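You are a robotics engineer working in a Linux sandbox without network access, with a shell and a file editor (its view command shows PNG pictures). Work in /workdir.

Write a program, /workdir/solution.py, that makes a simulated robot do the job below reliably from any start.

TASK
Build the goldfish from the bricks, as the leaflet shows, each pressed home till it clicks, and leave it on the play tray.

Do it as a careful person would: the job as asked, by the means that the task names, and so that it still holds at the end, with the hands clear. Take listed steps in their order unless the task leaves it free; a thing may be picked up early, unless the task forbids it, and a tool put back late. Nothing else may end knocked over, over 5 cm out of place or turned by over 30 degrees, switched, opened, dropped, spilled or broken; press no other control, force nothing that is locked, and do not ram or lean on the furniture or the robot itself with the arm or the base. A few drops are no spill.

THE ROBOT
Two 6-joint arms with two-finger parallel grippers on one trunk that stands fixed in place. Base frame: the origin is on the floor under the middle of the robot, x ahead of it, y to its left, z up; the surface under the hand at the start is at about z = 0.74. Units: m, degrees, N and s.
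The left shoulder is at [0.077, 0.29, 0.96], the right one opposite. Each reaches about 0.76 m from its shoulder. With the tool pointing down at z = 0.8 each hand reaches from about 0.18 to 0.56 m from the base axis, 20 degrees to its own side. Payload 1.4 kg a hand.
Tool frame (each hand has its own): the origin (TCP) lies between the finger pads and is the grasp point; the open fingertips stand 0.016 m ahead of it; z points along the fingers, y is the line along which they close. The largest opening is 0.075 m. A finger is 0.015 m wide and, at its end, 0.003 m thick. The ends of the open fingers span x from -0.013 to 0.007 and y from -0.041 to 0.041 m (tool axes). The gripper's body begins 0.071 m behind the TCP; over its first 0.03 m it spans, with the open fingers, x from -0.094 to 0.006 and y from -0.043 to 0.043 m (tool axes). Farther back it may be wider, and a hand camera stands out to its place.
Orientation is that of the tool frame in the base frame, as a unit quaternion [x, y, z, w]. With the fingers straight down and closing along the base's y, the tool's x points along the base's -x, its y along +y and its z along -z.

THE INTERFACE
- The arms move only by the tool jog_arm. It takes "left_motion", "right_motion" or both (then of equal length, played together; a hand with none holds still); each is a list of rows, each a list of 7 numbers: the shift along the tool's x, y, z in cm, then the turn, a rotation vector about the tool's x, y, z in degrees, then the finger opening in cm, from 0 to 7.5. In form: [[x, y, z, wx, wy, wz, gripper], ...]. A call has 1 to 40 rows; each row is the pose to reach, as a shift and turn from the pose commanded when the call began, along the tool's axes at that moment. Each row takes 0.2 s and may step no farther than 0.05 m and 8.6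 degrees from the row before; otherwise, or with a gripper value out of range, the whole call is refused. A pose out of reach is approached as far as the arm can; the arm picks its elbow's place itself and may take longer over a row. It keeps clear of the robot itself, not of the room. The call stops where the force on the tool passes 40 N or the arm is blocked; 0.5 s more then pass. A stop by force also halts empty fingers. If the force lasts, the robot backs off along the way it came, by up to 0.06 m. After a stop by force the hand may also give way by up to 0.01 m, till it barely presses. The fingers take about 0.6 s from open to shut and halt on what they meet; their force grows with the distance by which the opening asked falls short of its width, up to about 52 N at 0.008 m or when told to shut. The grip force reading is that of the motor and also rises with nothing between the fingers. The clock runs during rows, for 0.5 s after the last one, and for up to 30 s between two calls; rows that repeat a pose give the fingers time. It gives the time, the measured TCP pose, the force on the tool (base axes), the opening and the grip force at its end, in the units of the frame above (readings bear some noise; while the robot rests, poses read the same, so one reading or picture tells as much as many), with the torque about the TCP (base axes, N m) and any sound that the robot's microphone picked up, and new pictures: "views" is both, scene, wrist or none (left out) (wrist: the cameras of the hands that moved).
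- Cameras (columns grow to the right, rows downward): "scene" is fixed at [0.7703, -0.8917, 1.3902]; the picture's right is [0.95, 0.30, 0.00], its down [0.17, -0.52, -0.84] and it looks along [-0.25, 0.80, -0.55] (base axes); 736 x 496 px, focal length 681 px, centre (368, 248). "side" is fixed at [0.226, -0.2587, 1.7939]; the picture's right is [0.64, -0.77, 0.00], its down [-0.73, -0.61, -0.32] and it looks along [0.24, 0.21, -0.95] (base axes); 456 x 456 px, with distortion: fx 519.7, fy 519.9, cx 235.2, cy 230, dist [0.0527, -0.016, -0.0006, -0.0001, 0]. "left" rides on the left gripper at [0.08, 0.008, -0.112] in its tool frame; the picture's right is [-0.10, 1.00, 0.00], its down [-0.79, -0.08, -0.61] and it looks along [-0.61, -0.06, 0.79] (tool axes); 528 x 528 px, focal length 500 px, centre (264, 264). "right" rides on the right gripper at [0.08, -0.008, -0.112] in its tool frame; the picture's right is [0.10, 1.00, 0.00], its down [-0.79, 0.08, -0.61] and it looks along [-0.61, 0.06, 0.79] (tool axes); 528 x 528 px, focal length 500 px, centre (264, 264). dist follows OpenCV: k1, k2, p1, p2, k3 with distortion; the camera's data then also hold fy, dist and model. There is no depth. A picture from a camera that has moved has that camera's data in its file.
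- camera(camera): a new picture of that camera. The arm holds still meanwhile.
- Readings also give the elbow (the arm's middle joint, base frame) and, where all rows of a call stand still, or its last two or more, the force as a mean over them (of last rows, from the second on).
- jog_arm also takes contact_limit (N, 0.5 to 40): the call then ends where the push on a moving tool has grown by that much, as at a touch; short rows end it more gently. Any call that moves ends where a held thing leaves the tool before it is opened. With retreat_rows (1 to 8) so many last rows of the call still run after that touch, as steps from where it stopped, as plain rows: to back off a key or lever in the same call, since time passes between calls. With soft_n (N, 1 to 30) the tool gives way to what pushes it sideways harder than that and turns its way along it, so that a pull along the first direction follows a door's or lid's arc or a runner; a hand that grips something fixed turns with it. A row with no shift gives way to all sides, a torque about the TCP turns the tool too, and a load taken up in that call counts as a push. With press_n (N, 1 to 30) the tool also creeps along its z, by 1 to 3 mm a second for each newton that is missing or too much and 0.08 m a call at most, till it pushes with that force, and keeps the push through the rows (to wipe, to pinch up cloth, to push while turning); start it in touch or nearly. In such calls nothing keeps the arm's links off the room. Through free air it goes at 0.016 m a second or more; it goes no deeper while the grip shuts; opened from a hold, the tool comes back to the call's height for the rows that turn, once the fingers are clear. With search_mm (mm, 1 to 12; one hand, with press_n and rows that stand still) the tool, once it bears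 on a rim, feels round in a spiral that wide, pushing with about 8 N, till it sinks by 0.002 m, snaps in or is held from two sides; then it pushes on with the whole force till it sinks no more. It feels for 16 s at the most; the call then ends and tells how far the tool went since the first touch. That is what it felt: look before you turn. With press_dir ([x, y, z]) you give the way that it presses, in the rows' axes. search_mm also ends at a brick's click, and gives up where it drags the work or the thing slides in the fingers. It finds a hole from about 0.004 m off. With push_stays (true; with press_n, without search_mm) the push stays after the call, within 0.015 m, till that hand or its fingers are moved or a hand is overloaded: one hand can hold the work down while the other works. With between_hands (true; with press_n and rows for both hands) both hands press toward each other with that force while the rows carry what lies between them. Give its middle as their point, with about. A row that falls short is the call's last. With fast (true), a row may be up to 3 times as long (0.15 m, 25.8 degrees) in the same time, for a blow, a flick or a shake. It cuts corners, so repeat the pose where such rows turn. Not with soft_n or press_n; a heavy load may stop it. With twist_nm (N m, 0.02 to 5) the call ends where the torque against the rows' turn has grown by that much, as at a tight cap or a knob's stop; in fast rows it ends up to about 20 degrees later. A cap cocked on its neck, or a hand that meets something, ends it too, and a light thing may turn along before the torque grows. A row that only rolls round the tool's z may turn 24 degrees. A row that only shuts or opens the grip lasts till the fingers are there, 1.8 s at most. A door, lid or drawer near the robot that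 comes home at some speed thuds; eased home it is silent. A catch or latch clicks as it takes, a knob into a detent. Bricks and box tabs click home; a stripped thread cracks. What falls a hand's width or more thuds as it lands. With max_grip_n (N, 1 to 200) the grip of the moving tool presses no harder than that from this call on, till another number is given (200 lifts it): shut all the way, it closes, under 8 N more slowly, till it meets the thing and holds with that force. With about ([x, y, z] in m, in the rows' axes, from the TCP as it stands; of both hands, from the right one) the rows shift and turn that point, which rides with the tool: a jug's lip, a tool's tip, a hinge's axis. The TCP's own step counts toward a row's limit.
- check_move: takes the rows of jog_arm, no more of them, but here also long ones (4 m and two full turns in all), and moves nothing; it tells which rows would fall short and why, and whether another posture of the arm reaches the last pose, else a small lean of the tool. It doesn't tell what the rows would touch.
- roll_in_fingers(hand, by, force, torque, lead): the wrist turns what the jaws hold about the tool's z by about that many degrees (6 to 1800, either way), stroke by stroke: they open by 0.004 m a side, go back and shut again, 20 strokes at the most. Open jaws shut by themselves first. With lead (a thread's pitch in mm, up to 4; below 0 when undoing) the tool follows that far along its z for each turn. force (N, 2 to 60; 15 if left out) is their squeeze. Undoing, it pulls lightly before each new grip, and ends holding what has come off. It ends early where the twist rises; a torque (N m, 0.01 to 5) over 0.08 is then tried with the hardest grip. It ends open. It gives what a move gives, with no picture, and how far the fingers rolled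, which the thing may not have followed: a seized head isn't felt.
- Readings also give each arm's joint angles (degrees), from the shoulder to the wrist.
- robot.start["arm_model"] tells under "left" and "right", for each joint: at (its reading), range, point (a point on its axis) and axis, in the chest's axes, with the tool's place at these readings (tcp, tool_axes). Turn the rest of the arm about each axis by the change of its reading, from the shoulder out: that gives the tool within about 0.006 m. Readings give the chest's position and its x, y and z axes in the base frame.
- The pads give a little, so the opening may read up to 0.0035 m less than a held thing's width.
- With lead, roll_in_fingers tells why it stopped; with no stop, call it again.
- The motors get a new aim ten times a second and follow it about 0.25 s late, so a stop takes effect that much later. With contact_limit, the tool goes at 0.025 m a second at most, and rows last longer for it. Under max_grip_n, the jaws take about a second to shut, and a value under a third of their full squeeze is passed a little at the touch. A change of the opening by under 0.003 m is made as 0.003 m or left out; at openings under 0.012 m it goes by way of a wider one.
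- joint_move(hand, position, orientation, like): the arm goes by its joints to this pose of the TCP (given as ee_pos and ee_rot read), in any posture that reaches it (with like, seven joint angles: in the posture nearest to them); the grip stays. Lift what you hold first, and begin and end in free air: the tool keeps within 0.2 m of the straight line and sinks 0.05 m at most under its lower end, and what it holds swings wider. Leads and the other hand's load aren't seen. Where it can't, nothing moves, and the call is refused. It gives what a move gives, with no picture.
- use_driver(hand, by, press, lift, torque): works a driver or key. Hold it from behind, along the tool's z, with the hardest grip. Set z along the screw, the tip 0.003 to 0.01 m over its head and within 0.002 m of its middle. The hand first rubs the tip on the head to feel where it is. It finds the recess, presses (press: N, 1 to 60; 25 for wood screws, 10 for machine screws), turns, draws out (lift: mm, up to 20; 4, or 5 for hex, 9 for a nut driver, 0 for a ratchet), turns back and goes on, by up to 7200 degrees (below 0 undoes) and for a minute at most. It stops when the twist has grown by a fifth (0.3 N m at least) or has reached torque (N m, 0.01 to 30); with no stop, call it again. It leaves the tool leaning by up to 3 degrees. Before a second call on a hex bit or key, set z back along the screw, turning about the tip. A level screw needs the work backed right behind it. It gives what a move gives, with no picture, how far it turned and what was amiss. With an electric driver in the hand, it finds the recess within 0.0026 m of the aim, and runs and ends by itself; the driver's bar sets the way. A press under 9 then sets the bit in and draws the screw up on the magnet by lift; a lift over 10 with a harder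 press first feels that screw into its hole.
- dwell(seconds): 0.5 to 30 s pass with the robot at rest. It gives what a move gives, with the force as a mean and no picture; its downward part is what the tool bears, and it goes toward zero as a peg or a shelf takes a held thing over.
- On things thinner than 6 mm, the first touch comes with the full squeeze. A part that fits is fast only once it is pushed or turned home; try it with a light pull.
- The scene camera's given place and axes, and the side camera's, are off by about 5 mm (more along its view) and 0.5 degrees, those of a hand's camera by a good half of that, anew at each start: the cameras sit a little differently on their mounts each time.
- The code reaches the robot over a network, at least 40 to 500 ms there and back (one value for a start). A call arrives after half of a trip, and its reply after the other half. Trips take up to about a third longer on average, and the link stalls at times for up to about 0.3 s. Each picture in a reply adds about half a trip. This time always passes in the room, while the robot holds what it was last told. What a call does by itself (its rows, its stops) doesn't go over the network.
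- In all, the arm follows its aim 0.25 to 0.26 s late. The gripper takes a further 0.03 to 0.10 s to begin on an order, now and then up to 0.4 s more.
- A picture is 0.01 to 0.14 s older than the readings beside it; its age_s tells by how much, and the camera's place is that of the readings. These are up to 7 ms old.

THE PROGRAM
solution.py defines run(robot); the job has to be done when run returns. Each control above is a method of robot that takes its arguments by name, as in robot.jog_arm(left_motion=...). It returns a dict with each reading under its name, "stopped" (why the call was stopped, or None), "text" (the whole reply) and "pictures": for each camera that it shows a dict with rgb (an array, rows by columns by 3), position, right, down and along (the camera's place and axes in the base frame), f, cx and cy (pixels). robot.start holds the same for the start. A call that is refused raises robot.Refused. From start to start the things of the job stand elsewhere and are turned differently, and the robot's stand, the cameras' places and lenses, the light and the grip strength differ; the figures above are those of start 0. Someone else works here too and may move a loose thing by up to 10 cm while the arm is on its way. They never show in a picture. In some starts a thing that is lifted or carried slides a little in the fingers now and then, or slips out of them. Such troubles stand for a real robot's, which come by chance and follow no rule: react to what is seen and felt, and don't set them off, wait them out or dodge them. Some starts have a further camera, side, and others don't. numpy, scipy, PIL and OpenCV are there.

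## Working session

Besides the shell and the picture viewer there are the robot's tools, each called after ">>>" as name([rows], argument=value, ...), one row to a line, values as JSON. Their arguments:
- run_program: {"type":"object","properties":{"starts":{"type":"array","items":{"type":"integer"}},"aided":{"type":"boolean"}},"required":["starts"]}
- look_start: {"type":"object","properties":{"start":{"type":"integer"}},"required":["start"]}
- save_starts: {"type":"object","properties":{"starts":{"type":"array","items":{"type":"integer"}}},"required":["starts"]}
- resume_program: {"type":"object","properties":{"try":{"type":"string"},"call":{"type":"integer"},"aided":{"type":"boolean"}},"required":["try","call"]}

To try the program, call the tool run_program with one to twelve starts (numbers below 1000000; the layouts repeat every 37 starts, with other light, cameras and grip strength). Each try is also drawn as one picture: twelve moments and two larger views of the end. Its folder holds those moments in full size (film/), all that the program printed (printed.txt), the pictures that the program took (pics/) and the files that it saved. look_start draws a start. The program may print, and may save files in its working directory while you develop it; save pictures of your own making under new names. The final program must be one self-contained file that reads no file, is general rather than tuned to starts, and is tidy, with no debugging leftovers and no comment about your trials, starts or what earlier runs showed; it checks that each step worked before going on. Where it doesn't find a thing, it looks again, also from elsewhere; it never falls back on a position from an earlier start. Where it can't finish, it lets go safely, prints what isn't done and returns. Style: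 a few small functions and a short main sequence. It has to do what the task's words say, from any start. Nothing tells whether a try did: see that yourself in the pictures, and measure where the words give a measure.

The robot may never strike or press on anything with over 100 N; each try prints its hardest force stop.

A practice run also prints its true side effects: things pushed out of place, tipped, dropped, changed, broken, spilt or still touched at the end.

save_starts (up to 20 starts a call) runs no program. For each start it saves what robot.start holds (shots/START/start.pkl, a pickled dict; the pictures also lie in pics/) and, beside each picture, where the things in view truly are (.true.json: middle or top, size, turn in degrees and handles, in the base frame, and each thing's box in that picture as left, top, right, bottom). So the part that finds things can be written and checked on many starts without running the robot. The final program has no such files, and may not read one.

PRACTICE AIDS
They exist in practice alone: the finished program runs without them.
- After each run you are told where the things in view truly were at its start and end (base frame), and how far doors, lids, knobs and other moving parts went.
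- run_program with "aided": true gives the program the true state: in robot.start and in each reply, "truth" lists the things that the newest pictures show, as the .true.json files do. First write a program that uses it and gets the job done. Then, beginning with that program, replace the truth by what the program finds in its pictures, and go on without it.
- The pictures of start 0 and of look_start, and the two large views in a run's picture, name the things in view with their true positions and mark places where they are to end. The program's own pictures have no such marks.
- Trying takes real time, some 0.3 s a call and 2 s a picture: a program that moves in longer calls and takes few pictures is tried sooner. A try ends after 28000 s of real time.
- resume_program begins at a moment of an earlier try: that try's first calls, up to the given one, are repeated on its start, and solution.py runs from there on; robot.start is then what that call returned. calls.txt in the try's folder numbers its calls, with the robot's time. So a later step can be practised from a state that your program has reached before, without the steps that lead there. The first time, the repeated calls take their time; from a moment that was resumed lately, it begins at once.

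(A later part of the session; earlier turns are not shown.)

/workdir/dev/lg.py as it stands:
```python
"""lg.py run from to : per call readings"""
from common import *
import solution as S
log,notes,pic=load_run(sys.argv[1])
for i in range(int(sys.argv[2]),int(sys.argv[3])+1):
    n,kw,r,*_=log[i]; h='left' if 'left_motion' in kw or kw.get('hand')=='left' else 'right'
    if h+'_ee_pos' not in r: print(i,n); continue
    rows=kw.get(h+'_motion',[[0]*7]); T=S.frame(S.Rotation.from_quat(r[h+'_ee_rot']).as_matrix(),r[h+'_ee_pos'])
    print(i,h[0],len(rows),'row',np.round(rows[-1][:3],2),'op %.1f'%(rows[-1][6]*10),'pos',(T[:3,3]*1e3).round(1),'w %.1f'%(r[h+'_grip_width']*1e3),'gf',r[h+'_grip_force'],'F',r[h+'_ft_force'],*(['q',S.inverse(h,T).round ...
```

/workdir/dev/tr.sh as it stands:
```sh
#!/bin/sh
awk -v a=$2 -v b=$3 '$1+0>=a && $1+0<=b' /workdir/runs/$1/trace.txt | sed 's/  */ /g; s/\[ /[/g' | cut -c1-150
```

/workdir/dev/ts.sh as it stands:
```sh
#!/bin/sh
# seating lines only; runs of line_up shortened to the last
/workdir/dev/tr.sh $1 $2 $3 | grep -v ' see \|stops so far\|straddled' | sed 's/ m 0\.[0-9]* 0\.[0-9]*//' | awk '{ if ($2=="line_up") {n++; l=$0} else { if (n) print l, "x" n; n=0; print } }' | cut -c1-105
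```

```bash
cd /workdir && cat runs/01[2-9]*/trace.txt | grep -o "heard.*" | sort | uniq -c | sort -rn; cd dev; python lg.py 019_start505 396 408 -q;  python lg.py 019_start505 461 485 -q; cd ..; dev/ts.sh 019_start527 311 660 | grep -v "line_up\|come_ne\| load " | cut -c1-100 | head -150
```

```text
    515 heard: click
    100 heard: click']
     33 heard: pop
     13 heard: click, pop
      5 heard: pop']
      4 heard: pop, pop
      4 heard: pop, click
      2 heard: click, pop']
      2 heard: click, click
      1 heard: click, pop, click
396 r 5 row [ 0.06  0.33 -0.07] op 0.0 pos [ 482.9 -114.   845.5] w 30.6 gf 56.2 F [0.6, 0.5, 3.1] q [19.7 49.  64.9 68.6 -3.9 95.2] P
397 r 5 row [-0.84 -4.53  6.67] op 0.0 pos [ 481.1 -114.7  840.2] w 30.6 gf 56.3 F [-2.9, -0.8, 20.7] q [19.8 49.8 64.7 68.9 -4.2 95.2] P
398 r 5 row [ 0.02 -0.39  1.52] op 0.0 pos [ 479.2 -115.2  837.8] w 30.6 gf 56.0 F [-0.2, -0.9, 26.9] q [19.9 50.  64.9 69.  -4.3 95.3] P
399 r 4 row [ 0.08  1.89 -9.05] op 0.0 pos [ 482.3 -114.   842.5] w 30.6 gf 55.8 F [2.1, 0.5, 2.9] q [19.7 49.8 64.3 69.1 -3.8 95.2] 
400 r 4 row [-0.    0.3  -0.49] op 44.6 pos [ 481.4 -114.4  841.3] w 44.6 gf 0.1 F [1.5, -0.2, -0.6] q [19.6 49.7 64.7 68.8 -3.6 95.1] 
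401 r 5 row [-0.29 -0.17 -4.08] op 44.6 pos [ 479.8 -115.   871.8] w 44.6 gf 0.0 F [-0.1, 0.1, -1.4] q [19.6 49.2 58.7 76.3 -3.6 95.2] P
402 r 24 row [-1.48 -0.1  -1.79] op 4.6 pos [ 484.7 -130.6  904.4] w 5.3 gf 0.0 F [-2.3, -0.3, -1.1] q [ 22.4  50.4  48.9  75.2   3.7 -21.5] P
403 r 7 row [ 0.81 -0.54  4.31] op 4.6 pos [ 487.1 -131.1  867.4] w 5.3 gf 0.0 F [-0.7, 0.0, 0.2] q [ 22.3  50.6  56.8  66.8   3.8 -21.9] P
404 r 9 row [ 0.18 -0.24  0.19] op 4.6 pos [ 487.3 -132.6  864.6] w 5.3 gf 0.1 F [-0.3, 0.3, 1.4] q [ 22.2  50.9  57.   66.6   3.6 -22.3] P
405 r 6 row [0.38 0.32 1.5 ] op 4.6 pos [ 486.8 -132.7  859.3] w 5.3 gf 0.1 F [-1.6, -1.3, 5.6] q [ 22.1  51.   58.   65.6   3.7 -22.2] P
406 r 5 row [0.38 0.17 0.46] op 4.6 pos [ 486.3 -132.3  859. ] w 5.3 gf 0.1 F [-0.1, 0.3, 7.3] q [ 22.2  50.8  58.5  65.2   3.7 -22.2] heard: pop P
407 r 2 row [-0.85 -0.18 -2.24] op 4.6 pos [ 486.9 -132.9  859.6] w 5.3 gf 0.1 F [0.6, 0.4, 1.7] q [ 22.2  50.7  58.5  65.2   3.6 -22.2] 
408 r 5 row [-0.56 -0.02 -4.24] op 4.6 pos [ 485.4 -133.1  891.6] w 5.3 gf 0.1 F [5.7, 2.0, 1.2] q [ 22.2  50.7  51.3  73.    3.6 -22.2] P
461 r 6 row [-0.05 -0.31  2.14] op 0.0 pos [ 490.4 -152.1  842. ] w 30.7 gf 55.6 F [-2.7, -0.4, 2.8] q [16.2 46.4 70.  64.3 -7.4 90.6] P
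462 r 5 row [-0.01 -2.62  4.72] op 0.0 pos [ 489.8 -152.5  838.1] w 30.7 gf 55.6 F [-1.6, -0.9, 17.5] q [16.2 47.7 68.7 65.5 -7.7 90.8] P
463 r 5 row [ 0.1  -0.38  1.36] op 0.0 pos [ 489.4 -152.9  837.2] w 30.7 gf 55.9 F [-1.5, 0.6, 23.3] q [16.3 48.  68.3 66.  -7.9 90.9] P
464 r 2 row [-0.6   2.17 -7.5 ] op 0.0 pos [ 490.5 -152.1  839.5] w 30.7 gf 55.7 F [-3.6, -0.1, 1.2] q [16.3 47.8 68.1 66.  -7.7 90.9] 
465 r 4 row [ 0.01  0.12 -0.24] op 44.7 pos [ 490.8 -152.2  839. ] w 44.8 gf 0.0 F [1.2, 1.2, -0.8] q [16.2 47.7 68.4 65.6 -7.7 91. ] 
466 r 5 row [-0.57  0.03 -4.13] op 44.7 pos [ 488.9 -153.4  869.3] w 44.8 gf 0.1 F [3.8, 1.1, -1.4] q [16.2 46.6 63.4 72.4 -7.7 90.8] P
467 r 4 row [ 0.63 -0.19 -2.31] op 4.6 pos [ 486.9 -144.7  904.7] w 5.4 gf 0.1 F [-4.6, -1.6, -1.8] q [17.7 47.4 54.  82.  -8.9 92.6] P
468 r 7 row [0.81 0.1  4.42] op 4.6 pos [ 487.  -142.5  866.2] w 5.4 gf 0.1 F [-0.4, -0.1, 0.9] q [18.1 48.  61.7 73.7 -9.1 92.8] P
469 r 6 row [ 0.25 -0.26  1.75] op 4.6 pos [ 487.6 -142.4  858.3] w 5.5 gf 0.2 F [0.7, 1.4, 6.8] q [18.1 48.1 63.2 71.8 -9.1 92.7] P
470 r 5 row [-0.03 -0.35  0.59] op 4.6 pos [ 487.5 -142.8  858.1] w 5.4 gf 0.0 F [2.4, 0.5, 8.8] q [18.  47.9 63.6 71.5 -9.  92.7] P
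471 r 5 row [ 0.17 -0.81  2.33] op 4.6 pos [ 487.5 -143.1  857.4] w 5.4 gf 0.1 F [0.1, -0.2, 13.1] q [18.  47.7 64.1 71.  -9.1 92.7] heard: click P
472 r 5 row [ 0.21 -0.97  2.64] op 4.6 pos [ 487.3 -143.   856.5] w 5.5 gf 0.3 F [-1.4, -0.6, 23.4] q [18.  48.1 63.6 71.5 -9.2 92.8] P
473 r 5 row [ 0.27 -0.83  2.6 ] op 4.6 pos [ 484.3 -144.5  850.3] w 5.5 gf 0.3 F [-2.2, -0.4, 29.4] q [18.  48.6 64.2 71.3 -9.2 92.7] P
474 r 4 row [-1.15  1.79 -9.36] op 4.6 pos [ 487.9 -142.5  858.5] w 5.4 gf 0.1 F [-0.1, -0.8, 5.0] q [18.  47.9 63.5 71.5 -9.  92.7] 
475 r 5 row [-0.73  0.17 -5.  ] op 4.6 pos [ 486.2 -142.9  889.8] w 5.4 gf 0.0 F [-0.9, -1.3, -1.3] q [18.  47.2 57.6 78.5 -9.  92.7] P
476 r 4 row [ 1.65 -0.05 -0.43] op 4.6 pos [ 483.3 -127.5  905.3] w 5.4 gf 0.1 F [-4.4, -1.7, -1.4] q [20.  48.7 51.5 83.8 -8.9 94.8] P
477 r 7 row [0.55 0.12 4.42] op 4.6 pos [ 484.4 -128.3  866.5] w 5.4 gf 0.1 F [1.2, 0.1, 0.8] q [19.8 48.  61.5 73.6 -8.9 95.1] P
478 r 9 row [-0.05  0.16  0.18] op 4.6 pos [ 485.1 -128.   864.3] w 5.4 gf 0.1 F [-1.0, -0.1, 0.5] q [19.8 48.8 60.6 74.2 -8.9 95.1] P
479 r 6 row [ 0.18 -0.35  1.58] op 4.6 pos [ 485.6 -127.7  858.6] w 5.4 gf 0.0 F [2.9, 0.3, 7.1] q [19.9 48.7 62.1 72.4 -9.1 95.2] heard: click P
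480 r 5 row [-0.03 -0.29  0.54] op 4.6 pos [ 485.5 -127.7  858.4] w 5.4 gf 0.1 F [1.1, 0.4, 7.3] q [19.9 48.6 62.2 72.4 -9.1 95.2] P
481 r 5 row [ 0.15 -0.82  2.36] op 4.6 pos [ 485.4 -128.   857.2] w 5.4 gf 0.1 F [-0.9, 0.0, 16.3] q [19.9 48.4 63.  71.7 -9.2 95.2] P
482 r 5 row [ 0.19 -1.01  2.67] op 4.6 pos [ 485.4 -129.7  856.6] w 5.4 gf 0.0 F [-2.8, -2.2, 22.1] q [19.8 48.5 62.8 71.9 -9.3 95.1] P
483 r 5 row [ 0.15 -0.91  2.66] op 4.6 pos [ 482.3 -129.9  850.3] w 5.4 gf 0.0 F [-2.2, -1.3, 27.8] q [19.9 49.3 62.9 72.2 -9.4 95.3] P
484 r 4 row [-1.08  1.88 -9.5 ] op 4.6 pos [ 485.3 -128.   858.4] w 5.4 gf 0.1 F [-3.0, -1.3, 2.9] q [19.9 48.6 62.3 72.3 -9.1 95.2] 
485 r 5 row [-0.74  0.12 -4.99] op 4.6 pos [ 482.9 -128.5  887.3] w 5.4 gf 0.1 F [-0.6, -0.1, -1.8] q [19.9 48.1 56.6 79.1 -9.1 95.2] P
311 tamped [0.5 3. ] 82 True unclicked 1
311 checked 0.58 0.13 1
311 DONE 12 unclicked 1 merit 0.54 clock 826.1 real 1603
311 STEP 13 white 1x2 brick
311 take white 1x2 brick left yaw -270 tilt 16 tip [-0. -2. 12.65] at [463.7 335.3 744. -99.6 0. ]
315 held [-0.65 1.69 -2.64 -2.23 1.78 1.82] 0.62 0.0304
316 level left [3.21 1.63 -1.28] [0.68 7.46 -3.25] [459.9 39. 744. 82.8 0. ]
316 finish [1.3 -0.04 40.28 40.22 -1.75 0.78] d -0.47 F -1.2
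317 attempt aim 0.0 0.0 away [-0.35 0.94 -0. ] side -1 q [-28. 43. 74. 55. -20. 67.]
323 draw_in [-4.57 -0.07 4.53 4.53 -0.43 0.65] d -0.47 F 6.3
324 draw_in [-2.8 0.56 4.17 4.15 -0.35 0.35] d -0.08 F 2.7
325 draw_in [-0. 0.32 2.53 2.53 -0.33 0.41] d 0.15 F 2.2
326 press_h [-0.17 0.25 -0.04 -0.05 -0.33 0.34] d 0.15 F 14.6
327 press_h [-0.15 0.26 -0.07 -0.09 -0.28 0.28] d 0.15 F 16.4
330 checked 0.61 0.23 2
334 heard: click
336 heard: pop
336 tamped [6.5 3. ] 82 True unclicked 2
336 checked 0.61 0.22 2
345 tamped [0.5 3. ] 82 True unclicked 2
346 find_model [459.9 40.5 743. 83.2 0.4] 0.48
354 tamped [2. 3.] 73 True unclicked 2
364 tamped [5. 3.] 82 True unclicked 2
364 DONE 13 unclicked 2 merit 0.49 clock 951.5 real 1837
364 STEP 14 black 1x1 round brick
364 take black 1x1 round brick left yaw -180 tilt 16 tip [2. -0. 12.65] at [459. 232.9 744. -119.6 0
368 held [0.81 0.37 -0.73 0.24 -1.13 -2.91] 0.52 0.0143
369 level left [3.34 1.79 -1.28] [0.68 7.46 -2.23] [459.9 39.3 744. 82.8 0. ]
369 finish [-2.42 2.09 38.19 38.19 0.29 0.36] d -1.45 F 0.0
370 attempt aim 0.0 0.0 away [-0.32 0.95 0. ] side -1 q [-26. 43. 75. 53. -19. 65.]
373 draw_in [-5.19 0.02 2.15 2.13 -0.54 1.9 ] d -1.45 F 4.4
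374 back_of [-9.95 2.15 7.61 7.61 -0.96 1.37] d -4.16 F -1.8
375 attempt aim 0.0 0.11 away [-0.33 0.94 -0. ] side -1 q [-26. 45. 72. 56. -18. 65.]
379 heard: click
379 draw_in [-5.52 -0.02 4.18 4.17 0.77 2.38] d -4.16 F 5.4
380 draw_in [-4.73 0.04 4.26 4.26 1.04 3.01] d -4.16 F 2.8
381 draw_in [0.34 1.44 4.04 4.03 1.03 2.59] d -3.92 F 1.1
382 back_of [-4.98 1.21 6.96 6.96 1.42 3.86] d -3.87 F -1.5
383 attempt aim 0.0 0.53 away [-0.34 0.94 0. ] side -1 q [-27. 44. 75. 53. -17. 66.]
386 draw_in [-2.27 -0.92 7.18 7.17 -0.14 2.09] d -3.87 F 5.9
387 back_of [-3.97 -0.91 11.82 11.82 -0.58 1.87] d -3.87 F -1.0
388 attempt aim 0.0 0.1 away [-0.33 0.94 0. ] side -1 q [-26. 44. 74. 53. -18. 66.]
389 sound [-5.33 5.23 3.89 3.88 0.61 1.11] d -3.87 F 9.3
390 sound [-5.4 5.32 4. 4. 0.77 1.34] d -4.03 F 5.7
391 back_of [-9.62 5.44 8.25 8.26 1.05 2.85] d -4.04 F -1.7
392 attempt aim 0.3 0.1 away [-0.33 0.94 -0. ] side -1 q [-26. 43. 77. 51. -17. 67.]
397 draw_in [-4.31 0.2 4.02 4.01 -0.27 2.2 ] d -4.04 F 3.6
398 draw_in [-4.06 0.19 4.09 4.09 -0.61 2.1 ] d -4.04 F 2.7
399 draw_in [-2.55 0.31 3.99 3.98 -0.39 2.37] d -4.02 F 3.5
400 draw_in [0.96 1.54 4.06 4.05 -1.21 1.58] d -4.06 F 2.4
401 back_of [1.15 1.56 12.09 12.08 -1.46 1.51] d -4.06 F -1.7
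402 attempt aim -0.3 0.53 away [-0.33 0.94 -0. ] side -1 q [-26. 43. 76. 52. -18. 66.]
406 draw_in [-0.85 -0.43 7.65 7.64 -0.7 2.08] d -4.06 F 3.5
407 back_of [-3.98 -0.41 8.68 8.68 -0.66 1.84] d -4.06 F -1.1
408 attempt aim -0.3 0.22 away [-0.33 0.94 0. ] side -1 q [-26. 44. 74. 54. -18. 66.]
409 sound [-5.15 6.31 3.94 3.95 0.71 1.62] d -4.06 F 7.6
410 sound [-5.26 6.37 3.94 3.95 0.9 1.85] d -4.14 F 7.1
411 back_of [-8.85 6.47 8.69 8.73 0.83 2.78] d -4.21 F -2.6
412 attempt aim 0.0 0.22 away [-0.33 0.94 -0. ] side -1 q [-26. 44. 75. 52. -18. 66.]
419 draw_in [-2.37 -0.87 7.59 7.58 -0.9 2.18] d -4.21 F 6.1
420 back_of [-4.45 -0.69 10.22 10.22 -1.13 1.99] d -4.21 F -0.5
421 attempt aim 0.0 -0.14 away [-0.33 0.94 -0. ] side -1 q [-26. 44. 74. 54. -18. 66.]
422 heard: pop
422 sound [-5.34 6.28 4.22 4.25 0.44 0.98] d -4.21 F 7.9
423 sound [-5.43 6.24 4.22 4.24 0.62 1.17] d -4.21 F 8.2
424 back_of [-9.23 6.03 8.81 8.84 0.65 2.28] d -3.87 F -1.4
425 attempt aim 0.6 -0.14 away [-0.33 0.94 -0. ] side -1 q [-26. 43. 76. 52. -18. 67.]
427 draw_in [-3.02 0.69 3.87 3.86 -0.27 1.69] d -3.87 F 6.5
428 draw_in [-2.93 0.82 3.97 3.97 0.18 1.85] d -4.07 F 2.9
429 draw_in [-0.99 1.11 4.07 4.08 -0.18 1.65] d -4.11 F 3.1
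430 draw_in [-1. 1.04 4. 4. -0.32 1.61] d -4.11 F 3.5
431 draw_in [-1. 1.01 4.01 4.01 -0.34 1.59] d -4.11 F 2.3
432 draw_in [-0.66 1.08 3.97 3.97 -1. 1.65] d -4.09 F 3.5
433 heard: click
433 draw_in [-0.56 1.14 3.98 3.99 -0.94 1.61] d -4.13 F 2.5
434 draw_in [6.07 3.2 4.98 4.98 1.07 3.41] d -4.15 F 1.0
435 back_of [3.87 3.39 9.04 9.04 0.99 2.73] d -4.15 F -1.8
436 attempt aim -0.6 0.46 away [-0.3 0.95 -0. ] side -1 q [-26. 45. 72. 55. -18. 68.]
441 draw_in [-3.24 -0.96 7.61 7.61 -0.73 2.46] d -4.15 F 4.9
442 back_of [-8.05 -0.93 8.97 8.97 -0.44 2.95] d -4.15 F -0.8
443 attempt aim -0.6 0.16 away [-0.3 0.95 -0. ] side -1 q [-26. 46. 72. 55. -18. 68.]
444 heard: pop, pop
444 sound [-0.74 8.12 4.08 4.11 -1.88 2.07] d -4.15 F 4.1
445 sound [-0.6 8.05 3.94 3.97 -2.12 2.37] d -3.99 F 5.9
446 back_of [-2. 8.08 10.92 10.96 -1.56 1.28] d -4.03 F -0.8
446 TROUBLE in add_brick the black 1x1 round brick didn't go onto its studs
446 RECOVER
448 find_model [462.8 31.7 744.4 80.6 0.8] 0.52
448 level left [3.88 2.42 -1.29] [0.68 7.46 -3.02] [462.8 33.9 744. 80.6 0. ]
448 put_down [441.6 173.2 744. -135. 0. ]
452 plate [462.8 33.9 744. 80.6 0. ]
452 STEP 14 black 1x1 round brick
452 take black 1x1 round brick left yaw 0 tilt -5 tip [2. 0. 11.52] at [460.6 277.8 744. 0.1 0. ]
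457 held [-0.91 0.1 -1.35 1.1 1.8 -2.92] 0.59 0.0143
458 level left [3. 2.1 -1.3] [0.68 7.46 -5.81] [465.7 37.9 744. 81.1 0. ]
458 finish [-2.14 -7.08 33.39 33.39 -2.36 2.12] d -1.26 F -1.1
459 attempt aim 0.0 0.0 away [-0.21 0.98 0. ] side -1 q [-21. 41. 81. 53. -6. -109.]
461 draw_in [-4.03 -0.29 15.53 15.51 -0.01 0.4 ] d -1.26 F 8.7
462 back_of [-4.8 -0.23 18.7 18.7 0.08 0.21] d -1.26 F -1.0
463 attempt aim 0.0 -0.13 away [-0.21 0.98 -0. ] side -1 q [-21. 41. 80. 54. -6. -108.]
464 heard: click
464 sound [-1.24 -0.16 15.57 15.56 -0.42 1.35] d -1.26 F 10.6
465 sound [-1.16 -0.19 15.52 15.51 -0.28 1.41] d -1.26 F 6.7
466 back_of [-2.69 -0.13 15.43 15.43 -0.17 1.18] d -1.26 F -1.2
467 attempt aim 0.0 -0.13 away [-0.21 0.98 0. ] side -1 q [-21. 41. 80. 54. -6. -108.]
476 draw_in [-5.11 0.83 0.45 0.44 0.01 1.24] d -1.26 F 2.5
477 draw_in [-4.04 0.83 0.49 0.47 -0.11 1.7 ] d -1.26 F 3.4
478 back_of [-6.31 1. 7.41 7.4 -0.04 2.49] d -1.26 F -1.9
479 attempt aim 0.0 0.09 away [-0.21 0.98 -0. ] side -1 q [-21. 43. 79. 55. -6. -108.]
480 sound [-4.9 4.35 0.62 0.56 0.67 1.26] d -1.26 F 3.4
481 sound [-4.45 2.64 4.07 4.03 1.17 0.94] d -5.12 F 4.5
482 back_of [-8.36 2.67 7.74 7.72 0.65 2.3 ] d -5.12 F -2.0
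483 attempt aim 0.0 0.09 away [-0.21 0.98 0. ] side -1 q [-21. 43. 78. 55. -6. -107.]
487 draw_in [-2.97 0.1 3.87 3.85 0.39 0.64] d -5.12 F 4.0
488 draw_in [-2.8 0.08 3.99 3.99 0.04 1.33] d -5.29 F 4.9
489 draw_in [-0.44 0.34 3.59 3.59 -0.13 1.12] d -5.3 F 2.2
490 heard: click, pop
490 press_h [-0.56 0.07 0.05 0.04 0.19 0.39] d -5.3 F 12.4
493 checked 0.54 0.61 3
500 heard: click
502 tamped [7.5 2.5] 82 True unclicked 2
502 checked 0.57 0.29 2
502 DONE 14 unclicked 2 merit 0.51 clock 1268.8 real 2546
502 STEP 15 black 1x1 round brick
502 take black 1x1 round brick left yaw -90 tilt 2 tip [0. 0. 19.61] at [437.6 177.5 744. 75. 0. ]
512 felt 0.0127
515 held [0.16 4.34 -0.4 1.46 -0.67 0. ] 0.68 0.0079
516 level left [3.11 1.8 -1.29] [0.68 7.46 -1.21] [464.6 36.2 744. 80.7 0. ]
516 finish [-1.17 3.69 38.99 38.99 -0.26 1.56] d 0.0 F -0.3
517 attempt aim 0.0 0.0 away [-1.25 0.67 -0. ] side -1 q [-26. 51. 61. 62. -4. -19.]
519 draw_in [-3.93 0.17 2.79 2.79 0.19 2.2 ] d 0.0 F 4.5
520 draw_in [-4.31 0.06 3.94 3.94 0.19 3.44] d -1.42 F 2.8
521 draw_in [-2.21 0.71 2.45 2.45 0.29 3.79] d -1.48 F 2.3
522 draw_in [-2.98 0.58 3.92 3.92 0.28 4.18] d -3.29 F 3.3
523 draw_in [-2.85 0.6 3.9 3.91 0.27 4.56] d -3.38 F 2.0
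524 draw_in [-2.81 0.43 3.99 4. 1.02 4.55] d -3.48 F 4.8
525 draw_in [-2.69 0.31 3.91 3.93 1.88 4.01] d -3.48 F 3.2
526 back_of [-2.83 0.38 4.18 4.16 0.74 4.57] d -3.56 F -3.0
527 attempt [-2.9 0.47 4.07 4.08 -0.65 0.28] d -3.56 F 0.8
528 heard: pop, pop
528 press_h [-2.73 0.72 1.71 1.7 -0.96 0.58] d -3.56 F 9.6
529 press_h [-2.66 0.75 1.74 1.73 -0.99 0.72] d -3.56 F 14.9
530 press_h [-2.42 0.82 1.64 1.62 -1.01 0.78] d -3.56 F 19.4
531 heard: click
531 press_h [-1.12 0.81 1.4 1.39 -0.18 0.39] d -3.56 F 22.5
533 heard: click
534 checked 0.54 0.72 3
541 heard: pop, pop
543 tamped [7.5 3.5] 82 True unclicked 5
543 checked 0.56 0.63 5
```

```bash
cd /workdir/dev && cat e46.py; python e46.py 019 | cut -c1-170; python e46.py 018 | cut -c1-170
```

```text
from common import *
from solution import *
for d in sorted(glob.glob('/workdir/runs/'+sys.argv[1]+'*')):
    log,notes=pickle.load(open(d+'/log.pkl','rb')); L=[l.split() for l in open(d+'/trace.txt') if len(l.split())>1]
    steps=[(int(w[0]),w[2]) for w in L if w[1]=='STEP']; tag={}
    for w in L:
        if w[0].isdigit() and w[1] not in('heard:','load'): tag.setdefault(int(w[0]),w[1])
    for i,(name,kw,r,*_) in enumerate(log):
        h=[l for l in r.get('text','').split('\n') if l.startswith('heard')]
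        if h and 'pop' in h[0]:
            hand='left' if 'left_motion' in kw else 'right'; st=[s for c,s in steps if c<i][-1]
            nxt=[(j-i,[l[7:] for l in log[j][2]['text'].split('\n') if l.startswith('heard')][0],tag.get(j,'')) for j in range(max(i-6,1),min(i+40,len(log))) if j!=i and 'heard' in log[j][2]['text']][:3]
            print(d[-12:],i,'step',st,tag.get(i,'?'),h[0][7:],'open',round(kw[hand+'_motion'][-1][-1],1),np.array(r[hand+'_ft_force']),nxt)
019_start486 216 step 10 see pop open 4.5 [-1.4  2.2  5.4] [(1, 'pop', 'see'), (13, 'click', ''), (19, 'click', '')]
019_start486 217 step 10 see pop open 4.5 [-1.8  1.7  3.6] [(-1, 'pop', 'see'), (12, 'click', ''), (18, 'click', '')]
019_start487 315 step 12 press_h pop, click open 0.0 [ 3.1 -1.3 18.6] [(19, 'click', ''), (36, 'click', 'press_h')]
019_start487 372 step 14 ? pop open 1.9 [-0.6 -0.3 -0.3] [(-2, 'click', 'press_h'), (5, 'click', ''), (27, 'click', 'press_h')]
019_start494 369 step 16 ? pop open 0.0 [ 3.4 -0.5  2.7] [(-6, 'click', 'press_h'), (21, 'pop', 'draw_in'), (23, 'click', 'press_h')]
019_start494 390 step 16 draw_in pop open 0.0 [ 1.2 -0.6  5.9] [(2, 'click', 'press_h'), (18, 'click', '')]
019_start494 465 step 17 press_h pop, click open 0.0 [-0.4 -0.7 18. ] [(-1, 'click', 'draw_in'), (6, 'click', '')]
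019_start497 148 step 6 press_h click, pop open 0.0 [-1.8  0.8 21.4] [(1, 'click', ''), (21, 'click', 'press_h')]
019_start497 354 step 15 press_h click, pop open 0.0 [ 2.  -2.6 12.5] [(1, 'click, pop', 'press_h'), (8, 'click', ''), (24, 'click', 'press_h')]
019_start497 355 step 15 press_h click, pop open 0.0 [ 1.8 -0.2 17.7] [(-1, 'click, pop', 'press_h'), (7, 'click', ''), (23, 'click', 'press_h')]
019_start505 406 step 16 ? pop open 0.5 [-0.1  0.3  7.3] []
019_start512 257 step 10 ? pop open 0.0 [0.9 0.3 1.8] [(-1, 'click', 'press_h'), (5, 'click', ''), (30, 'click', 'press_h')]
019_start512 327 step 12 draw_in pop open 0.0 [0.8 0.4 3.8] []
019_start512 534 step 14 line_up pop open 0.0 [ 1.3  0.6 -0.3] [(11, 'pop', 'back_of')]
019_start512 545 step 14 back_of pop open 0.0 [ 0.3  0.6 -1. ] []
019_start512 606 step 14 ? pop open 0.5 [ 4.9  3.3 14. ] [(5, 'click', '')]
019_start512 667 step 16 ? pop open 0.0 [-0.5  1.   0.1] [(-6, 'click', ''), (13, 'click', 'line_up'), (20, 'click', 'press_h')]
019_start517 174 step 6 find_model click, pop open 0.0 [ 3.2  3.4 17.1] [(1, 'click', 'press_h'), (2, 'pop, click', ''), (17, 'click', 'press_h')]
019_start517 176 step 6 ? pop, click open 0.0 [1.4 1.7 3.7] [(-2, 'click, pop', 'find_model'), (-1, 'click', 'press_h'), (15, 'click', 'press_h')]
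019_start517 489 step 15 ? pop open 0.0 [ 0.4 -1.7  0.7] [(7, 'click', ''), (8, 'click', '')]
019_start522 106 step 4 press_h pop open 0.0 [-2.2  1.7 23.9] [(-3, 'click', 'draw_in'), (24, 'pop', 'TROUBLE')]
019_start522 130 step 4 TROUBLE pop open 0.0 [ 1.3 -1.   6.8] [(28, 'pop', 'TROUBLE')]
019_start522 158 step 4 TROUBLE pop open 0.0 [-3.5  0.6  7.9] []
019_start527 118 step 5 press_h pop open 0.0 [ 0.6 -1.5 25.4] [(2, 'click', ''), (37, 'click', 'press_h')]
019_start527 301 step 12 press_h click, pop open 0.0 [-2.   0.  16.6] [(8, 'click', ''), (33, 'click', ''), (35, 'pop', 'tamped')]
019_start527 336 step 13 tamped pop open 0.5 [-0.6  0.6 -1.6] [(-2, 'click', '')]
019_start527 422 step 14 sound pop open 0.0 [-3.6  0.7  7.9] [(11, 'click', 'draw_in'), (22, 'pop, pop', 'sound')]
019_start527 444 step 14 sound pop, pop open 0.0 [-1.2  1.9  4.1] [(20, 'click', 'sound')]
019_start527 490 step 14 press_h click, pop open 0.0 [ 2.9 -1.3 12.4] [(10, 'click', ''), (38, 'pop, pop', 'press_h')]
019_start527 528 step 15 press_h pop, pop open 0.0 [-2.6  1.5  9.6] [(3, 'click', 'press_h'), (5, 'click', ''), (13, 'pop, pop', '')]
019_start527 541 step 15 ? pop, pop open 0.5 [-0.6 -1.4 20.8] []
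019_start527 626 step 17 ? pop open 0.5 [-0.8 -0.4  5.1] []
018_start448 324 step 12 find_model pop, click open 0.0 [-2.8  1.5 16.5] []
018_start448 473 step 15 ? pop open 1.3 [-1.4  0.3  0.1] [(-6, 'click', 'press_h'), (15, 'click', 'draw_in'), (17, 'click', 'press_h')]
018_start450 541 step 15 draw_in pop open 0.0 [-4.3 -1.4  4.4] [(3, 'click', 'press_h')]
018_start457 243 step 10 ? click, pop open 0.0 [2.8 0.  0.9] [(7, 'click', ''), (21, 'click', 'press_h')]
018_start457 291 step 12 press_h pop open 0.0 [ 1.9  1.6 18.5] [(2, 'click', ''), (12, 'pop', 'TROUBLE')]
018_start457 303 step 12 TROUBLE pop open 0.5 [0.3 0.8 1.1] []
018_start462 386 step 14 ? pop open 1.3 [-0.5  0.7  0.4] [(-2, 'click', 'press_h'), (6, 'click', '')]
018_start464 262 step 12 ? pop open 0.0 [0.1 0.6 1.1] [(8, 'click', 'press_h'), (35, 'click', '')]
018_start464 383 step 15 press_h pop open 0.0 [ 0.1  0.3 13.7] [(3, 'click', 'back_of')]
018_start464 430 step 15 press_h pop open 0.0 [ 1.5 -1.6 15.9] [(8, 'click', ''), (22, 'click', '')]
018_start468 353 step 16 ? pop, pop open 0.0 [ 4.4 -1.2  0.4] [(34, 'click, click', ''), (39, 'click', '')]
018_start475 326 step 13 press_h click, pop open 0.0 [-3.   0.7 11.5] [(8, 'click', ''), (36, 'click', 'press_h')]
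018_start475 416 step 15 press_h click, pop open 0.0 [ 3.1 -1.1 13.2] [(3, 'pop', ''), (7, 'click', ''), (12, 'click', '')]
018_start475 419 step 15 ? pop open 1.3 [ 3.9 -1.9  3.2] [(-3, 'click, pop', 'press_h'), (4, 'click', ''), (9, 'click', '')]
018_start479 296 step 14 ? pop open 1.3 [ 0.7 -0.7  0. ] [(-2, 'click', 'press_h'), (5, 'click', ''), (11, 'pop', '')]
018_start479 307 step 15 ? pop open 2.2 [-1.   1.4  0.6] [(-6, 'click', ''), (15, 'click', 'press_h'), (38, 'click', '')]
018_start480 167 step 6 press_h click, pop open 0.0 [-5.3 -2.2 17.4] [(1, 'click', 'press_h')]
```

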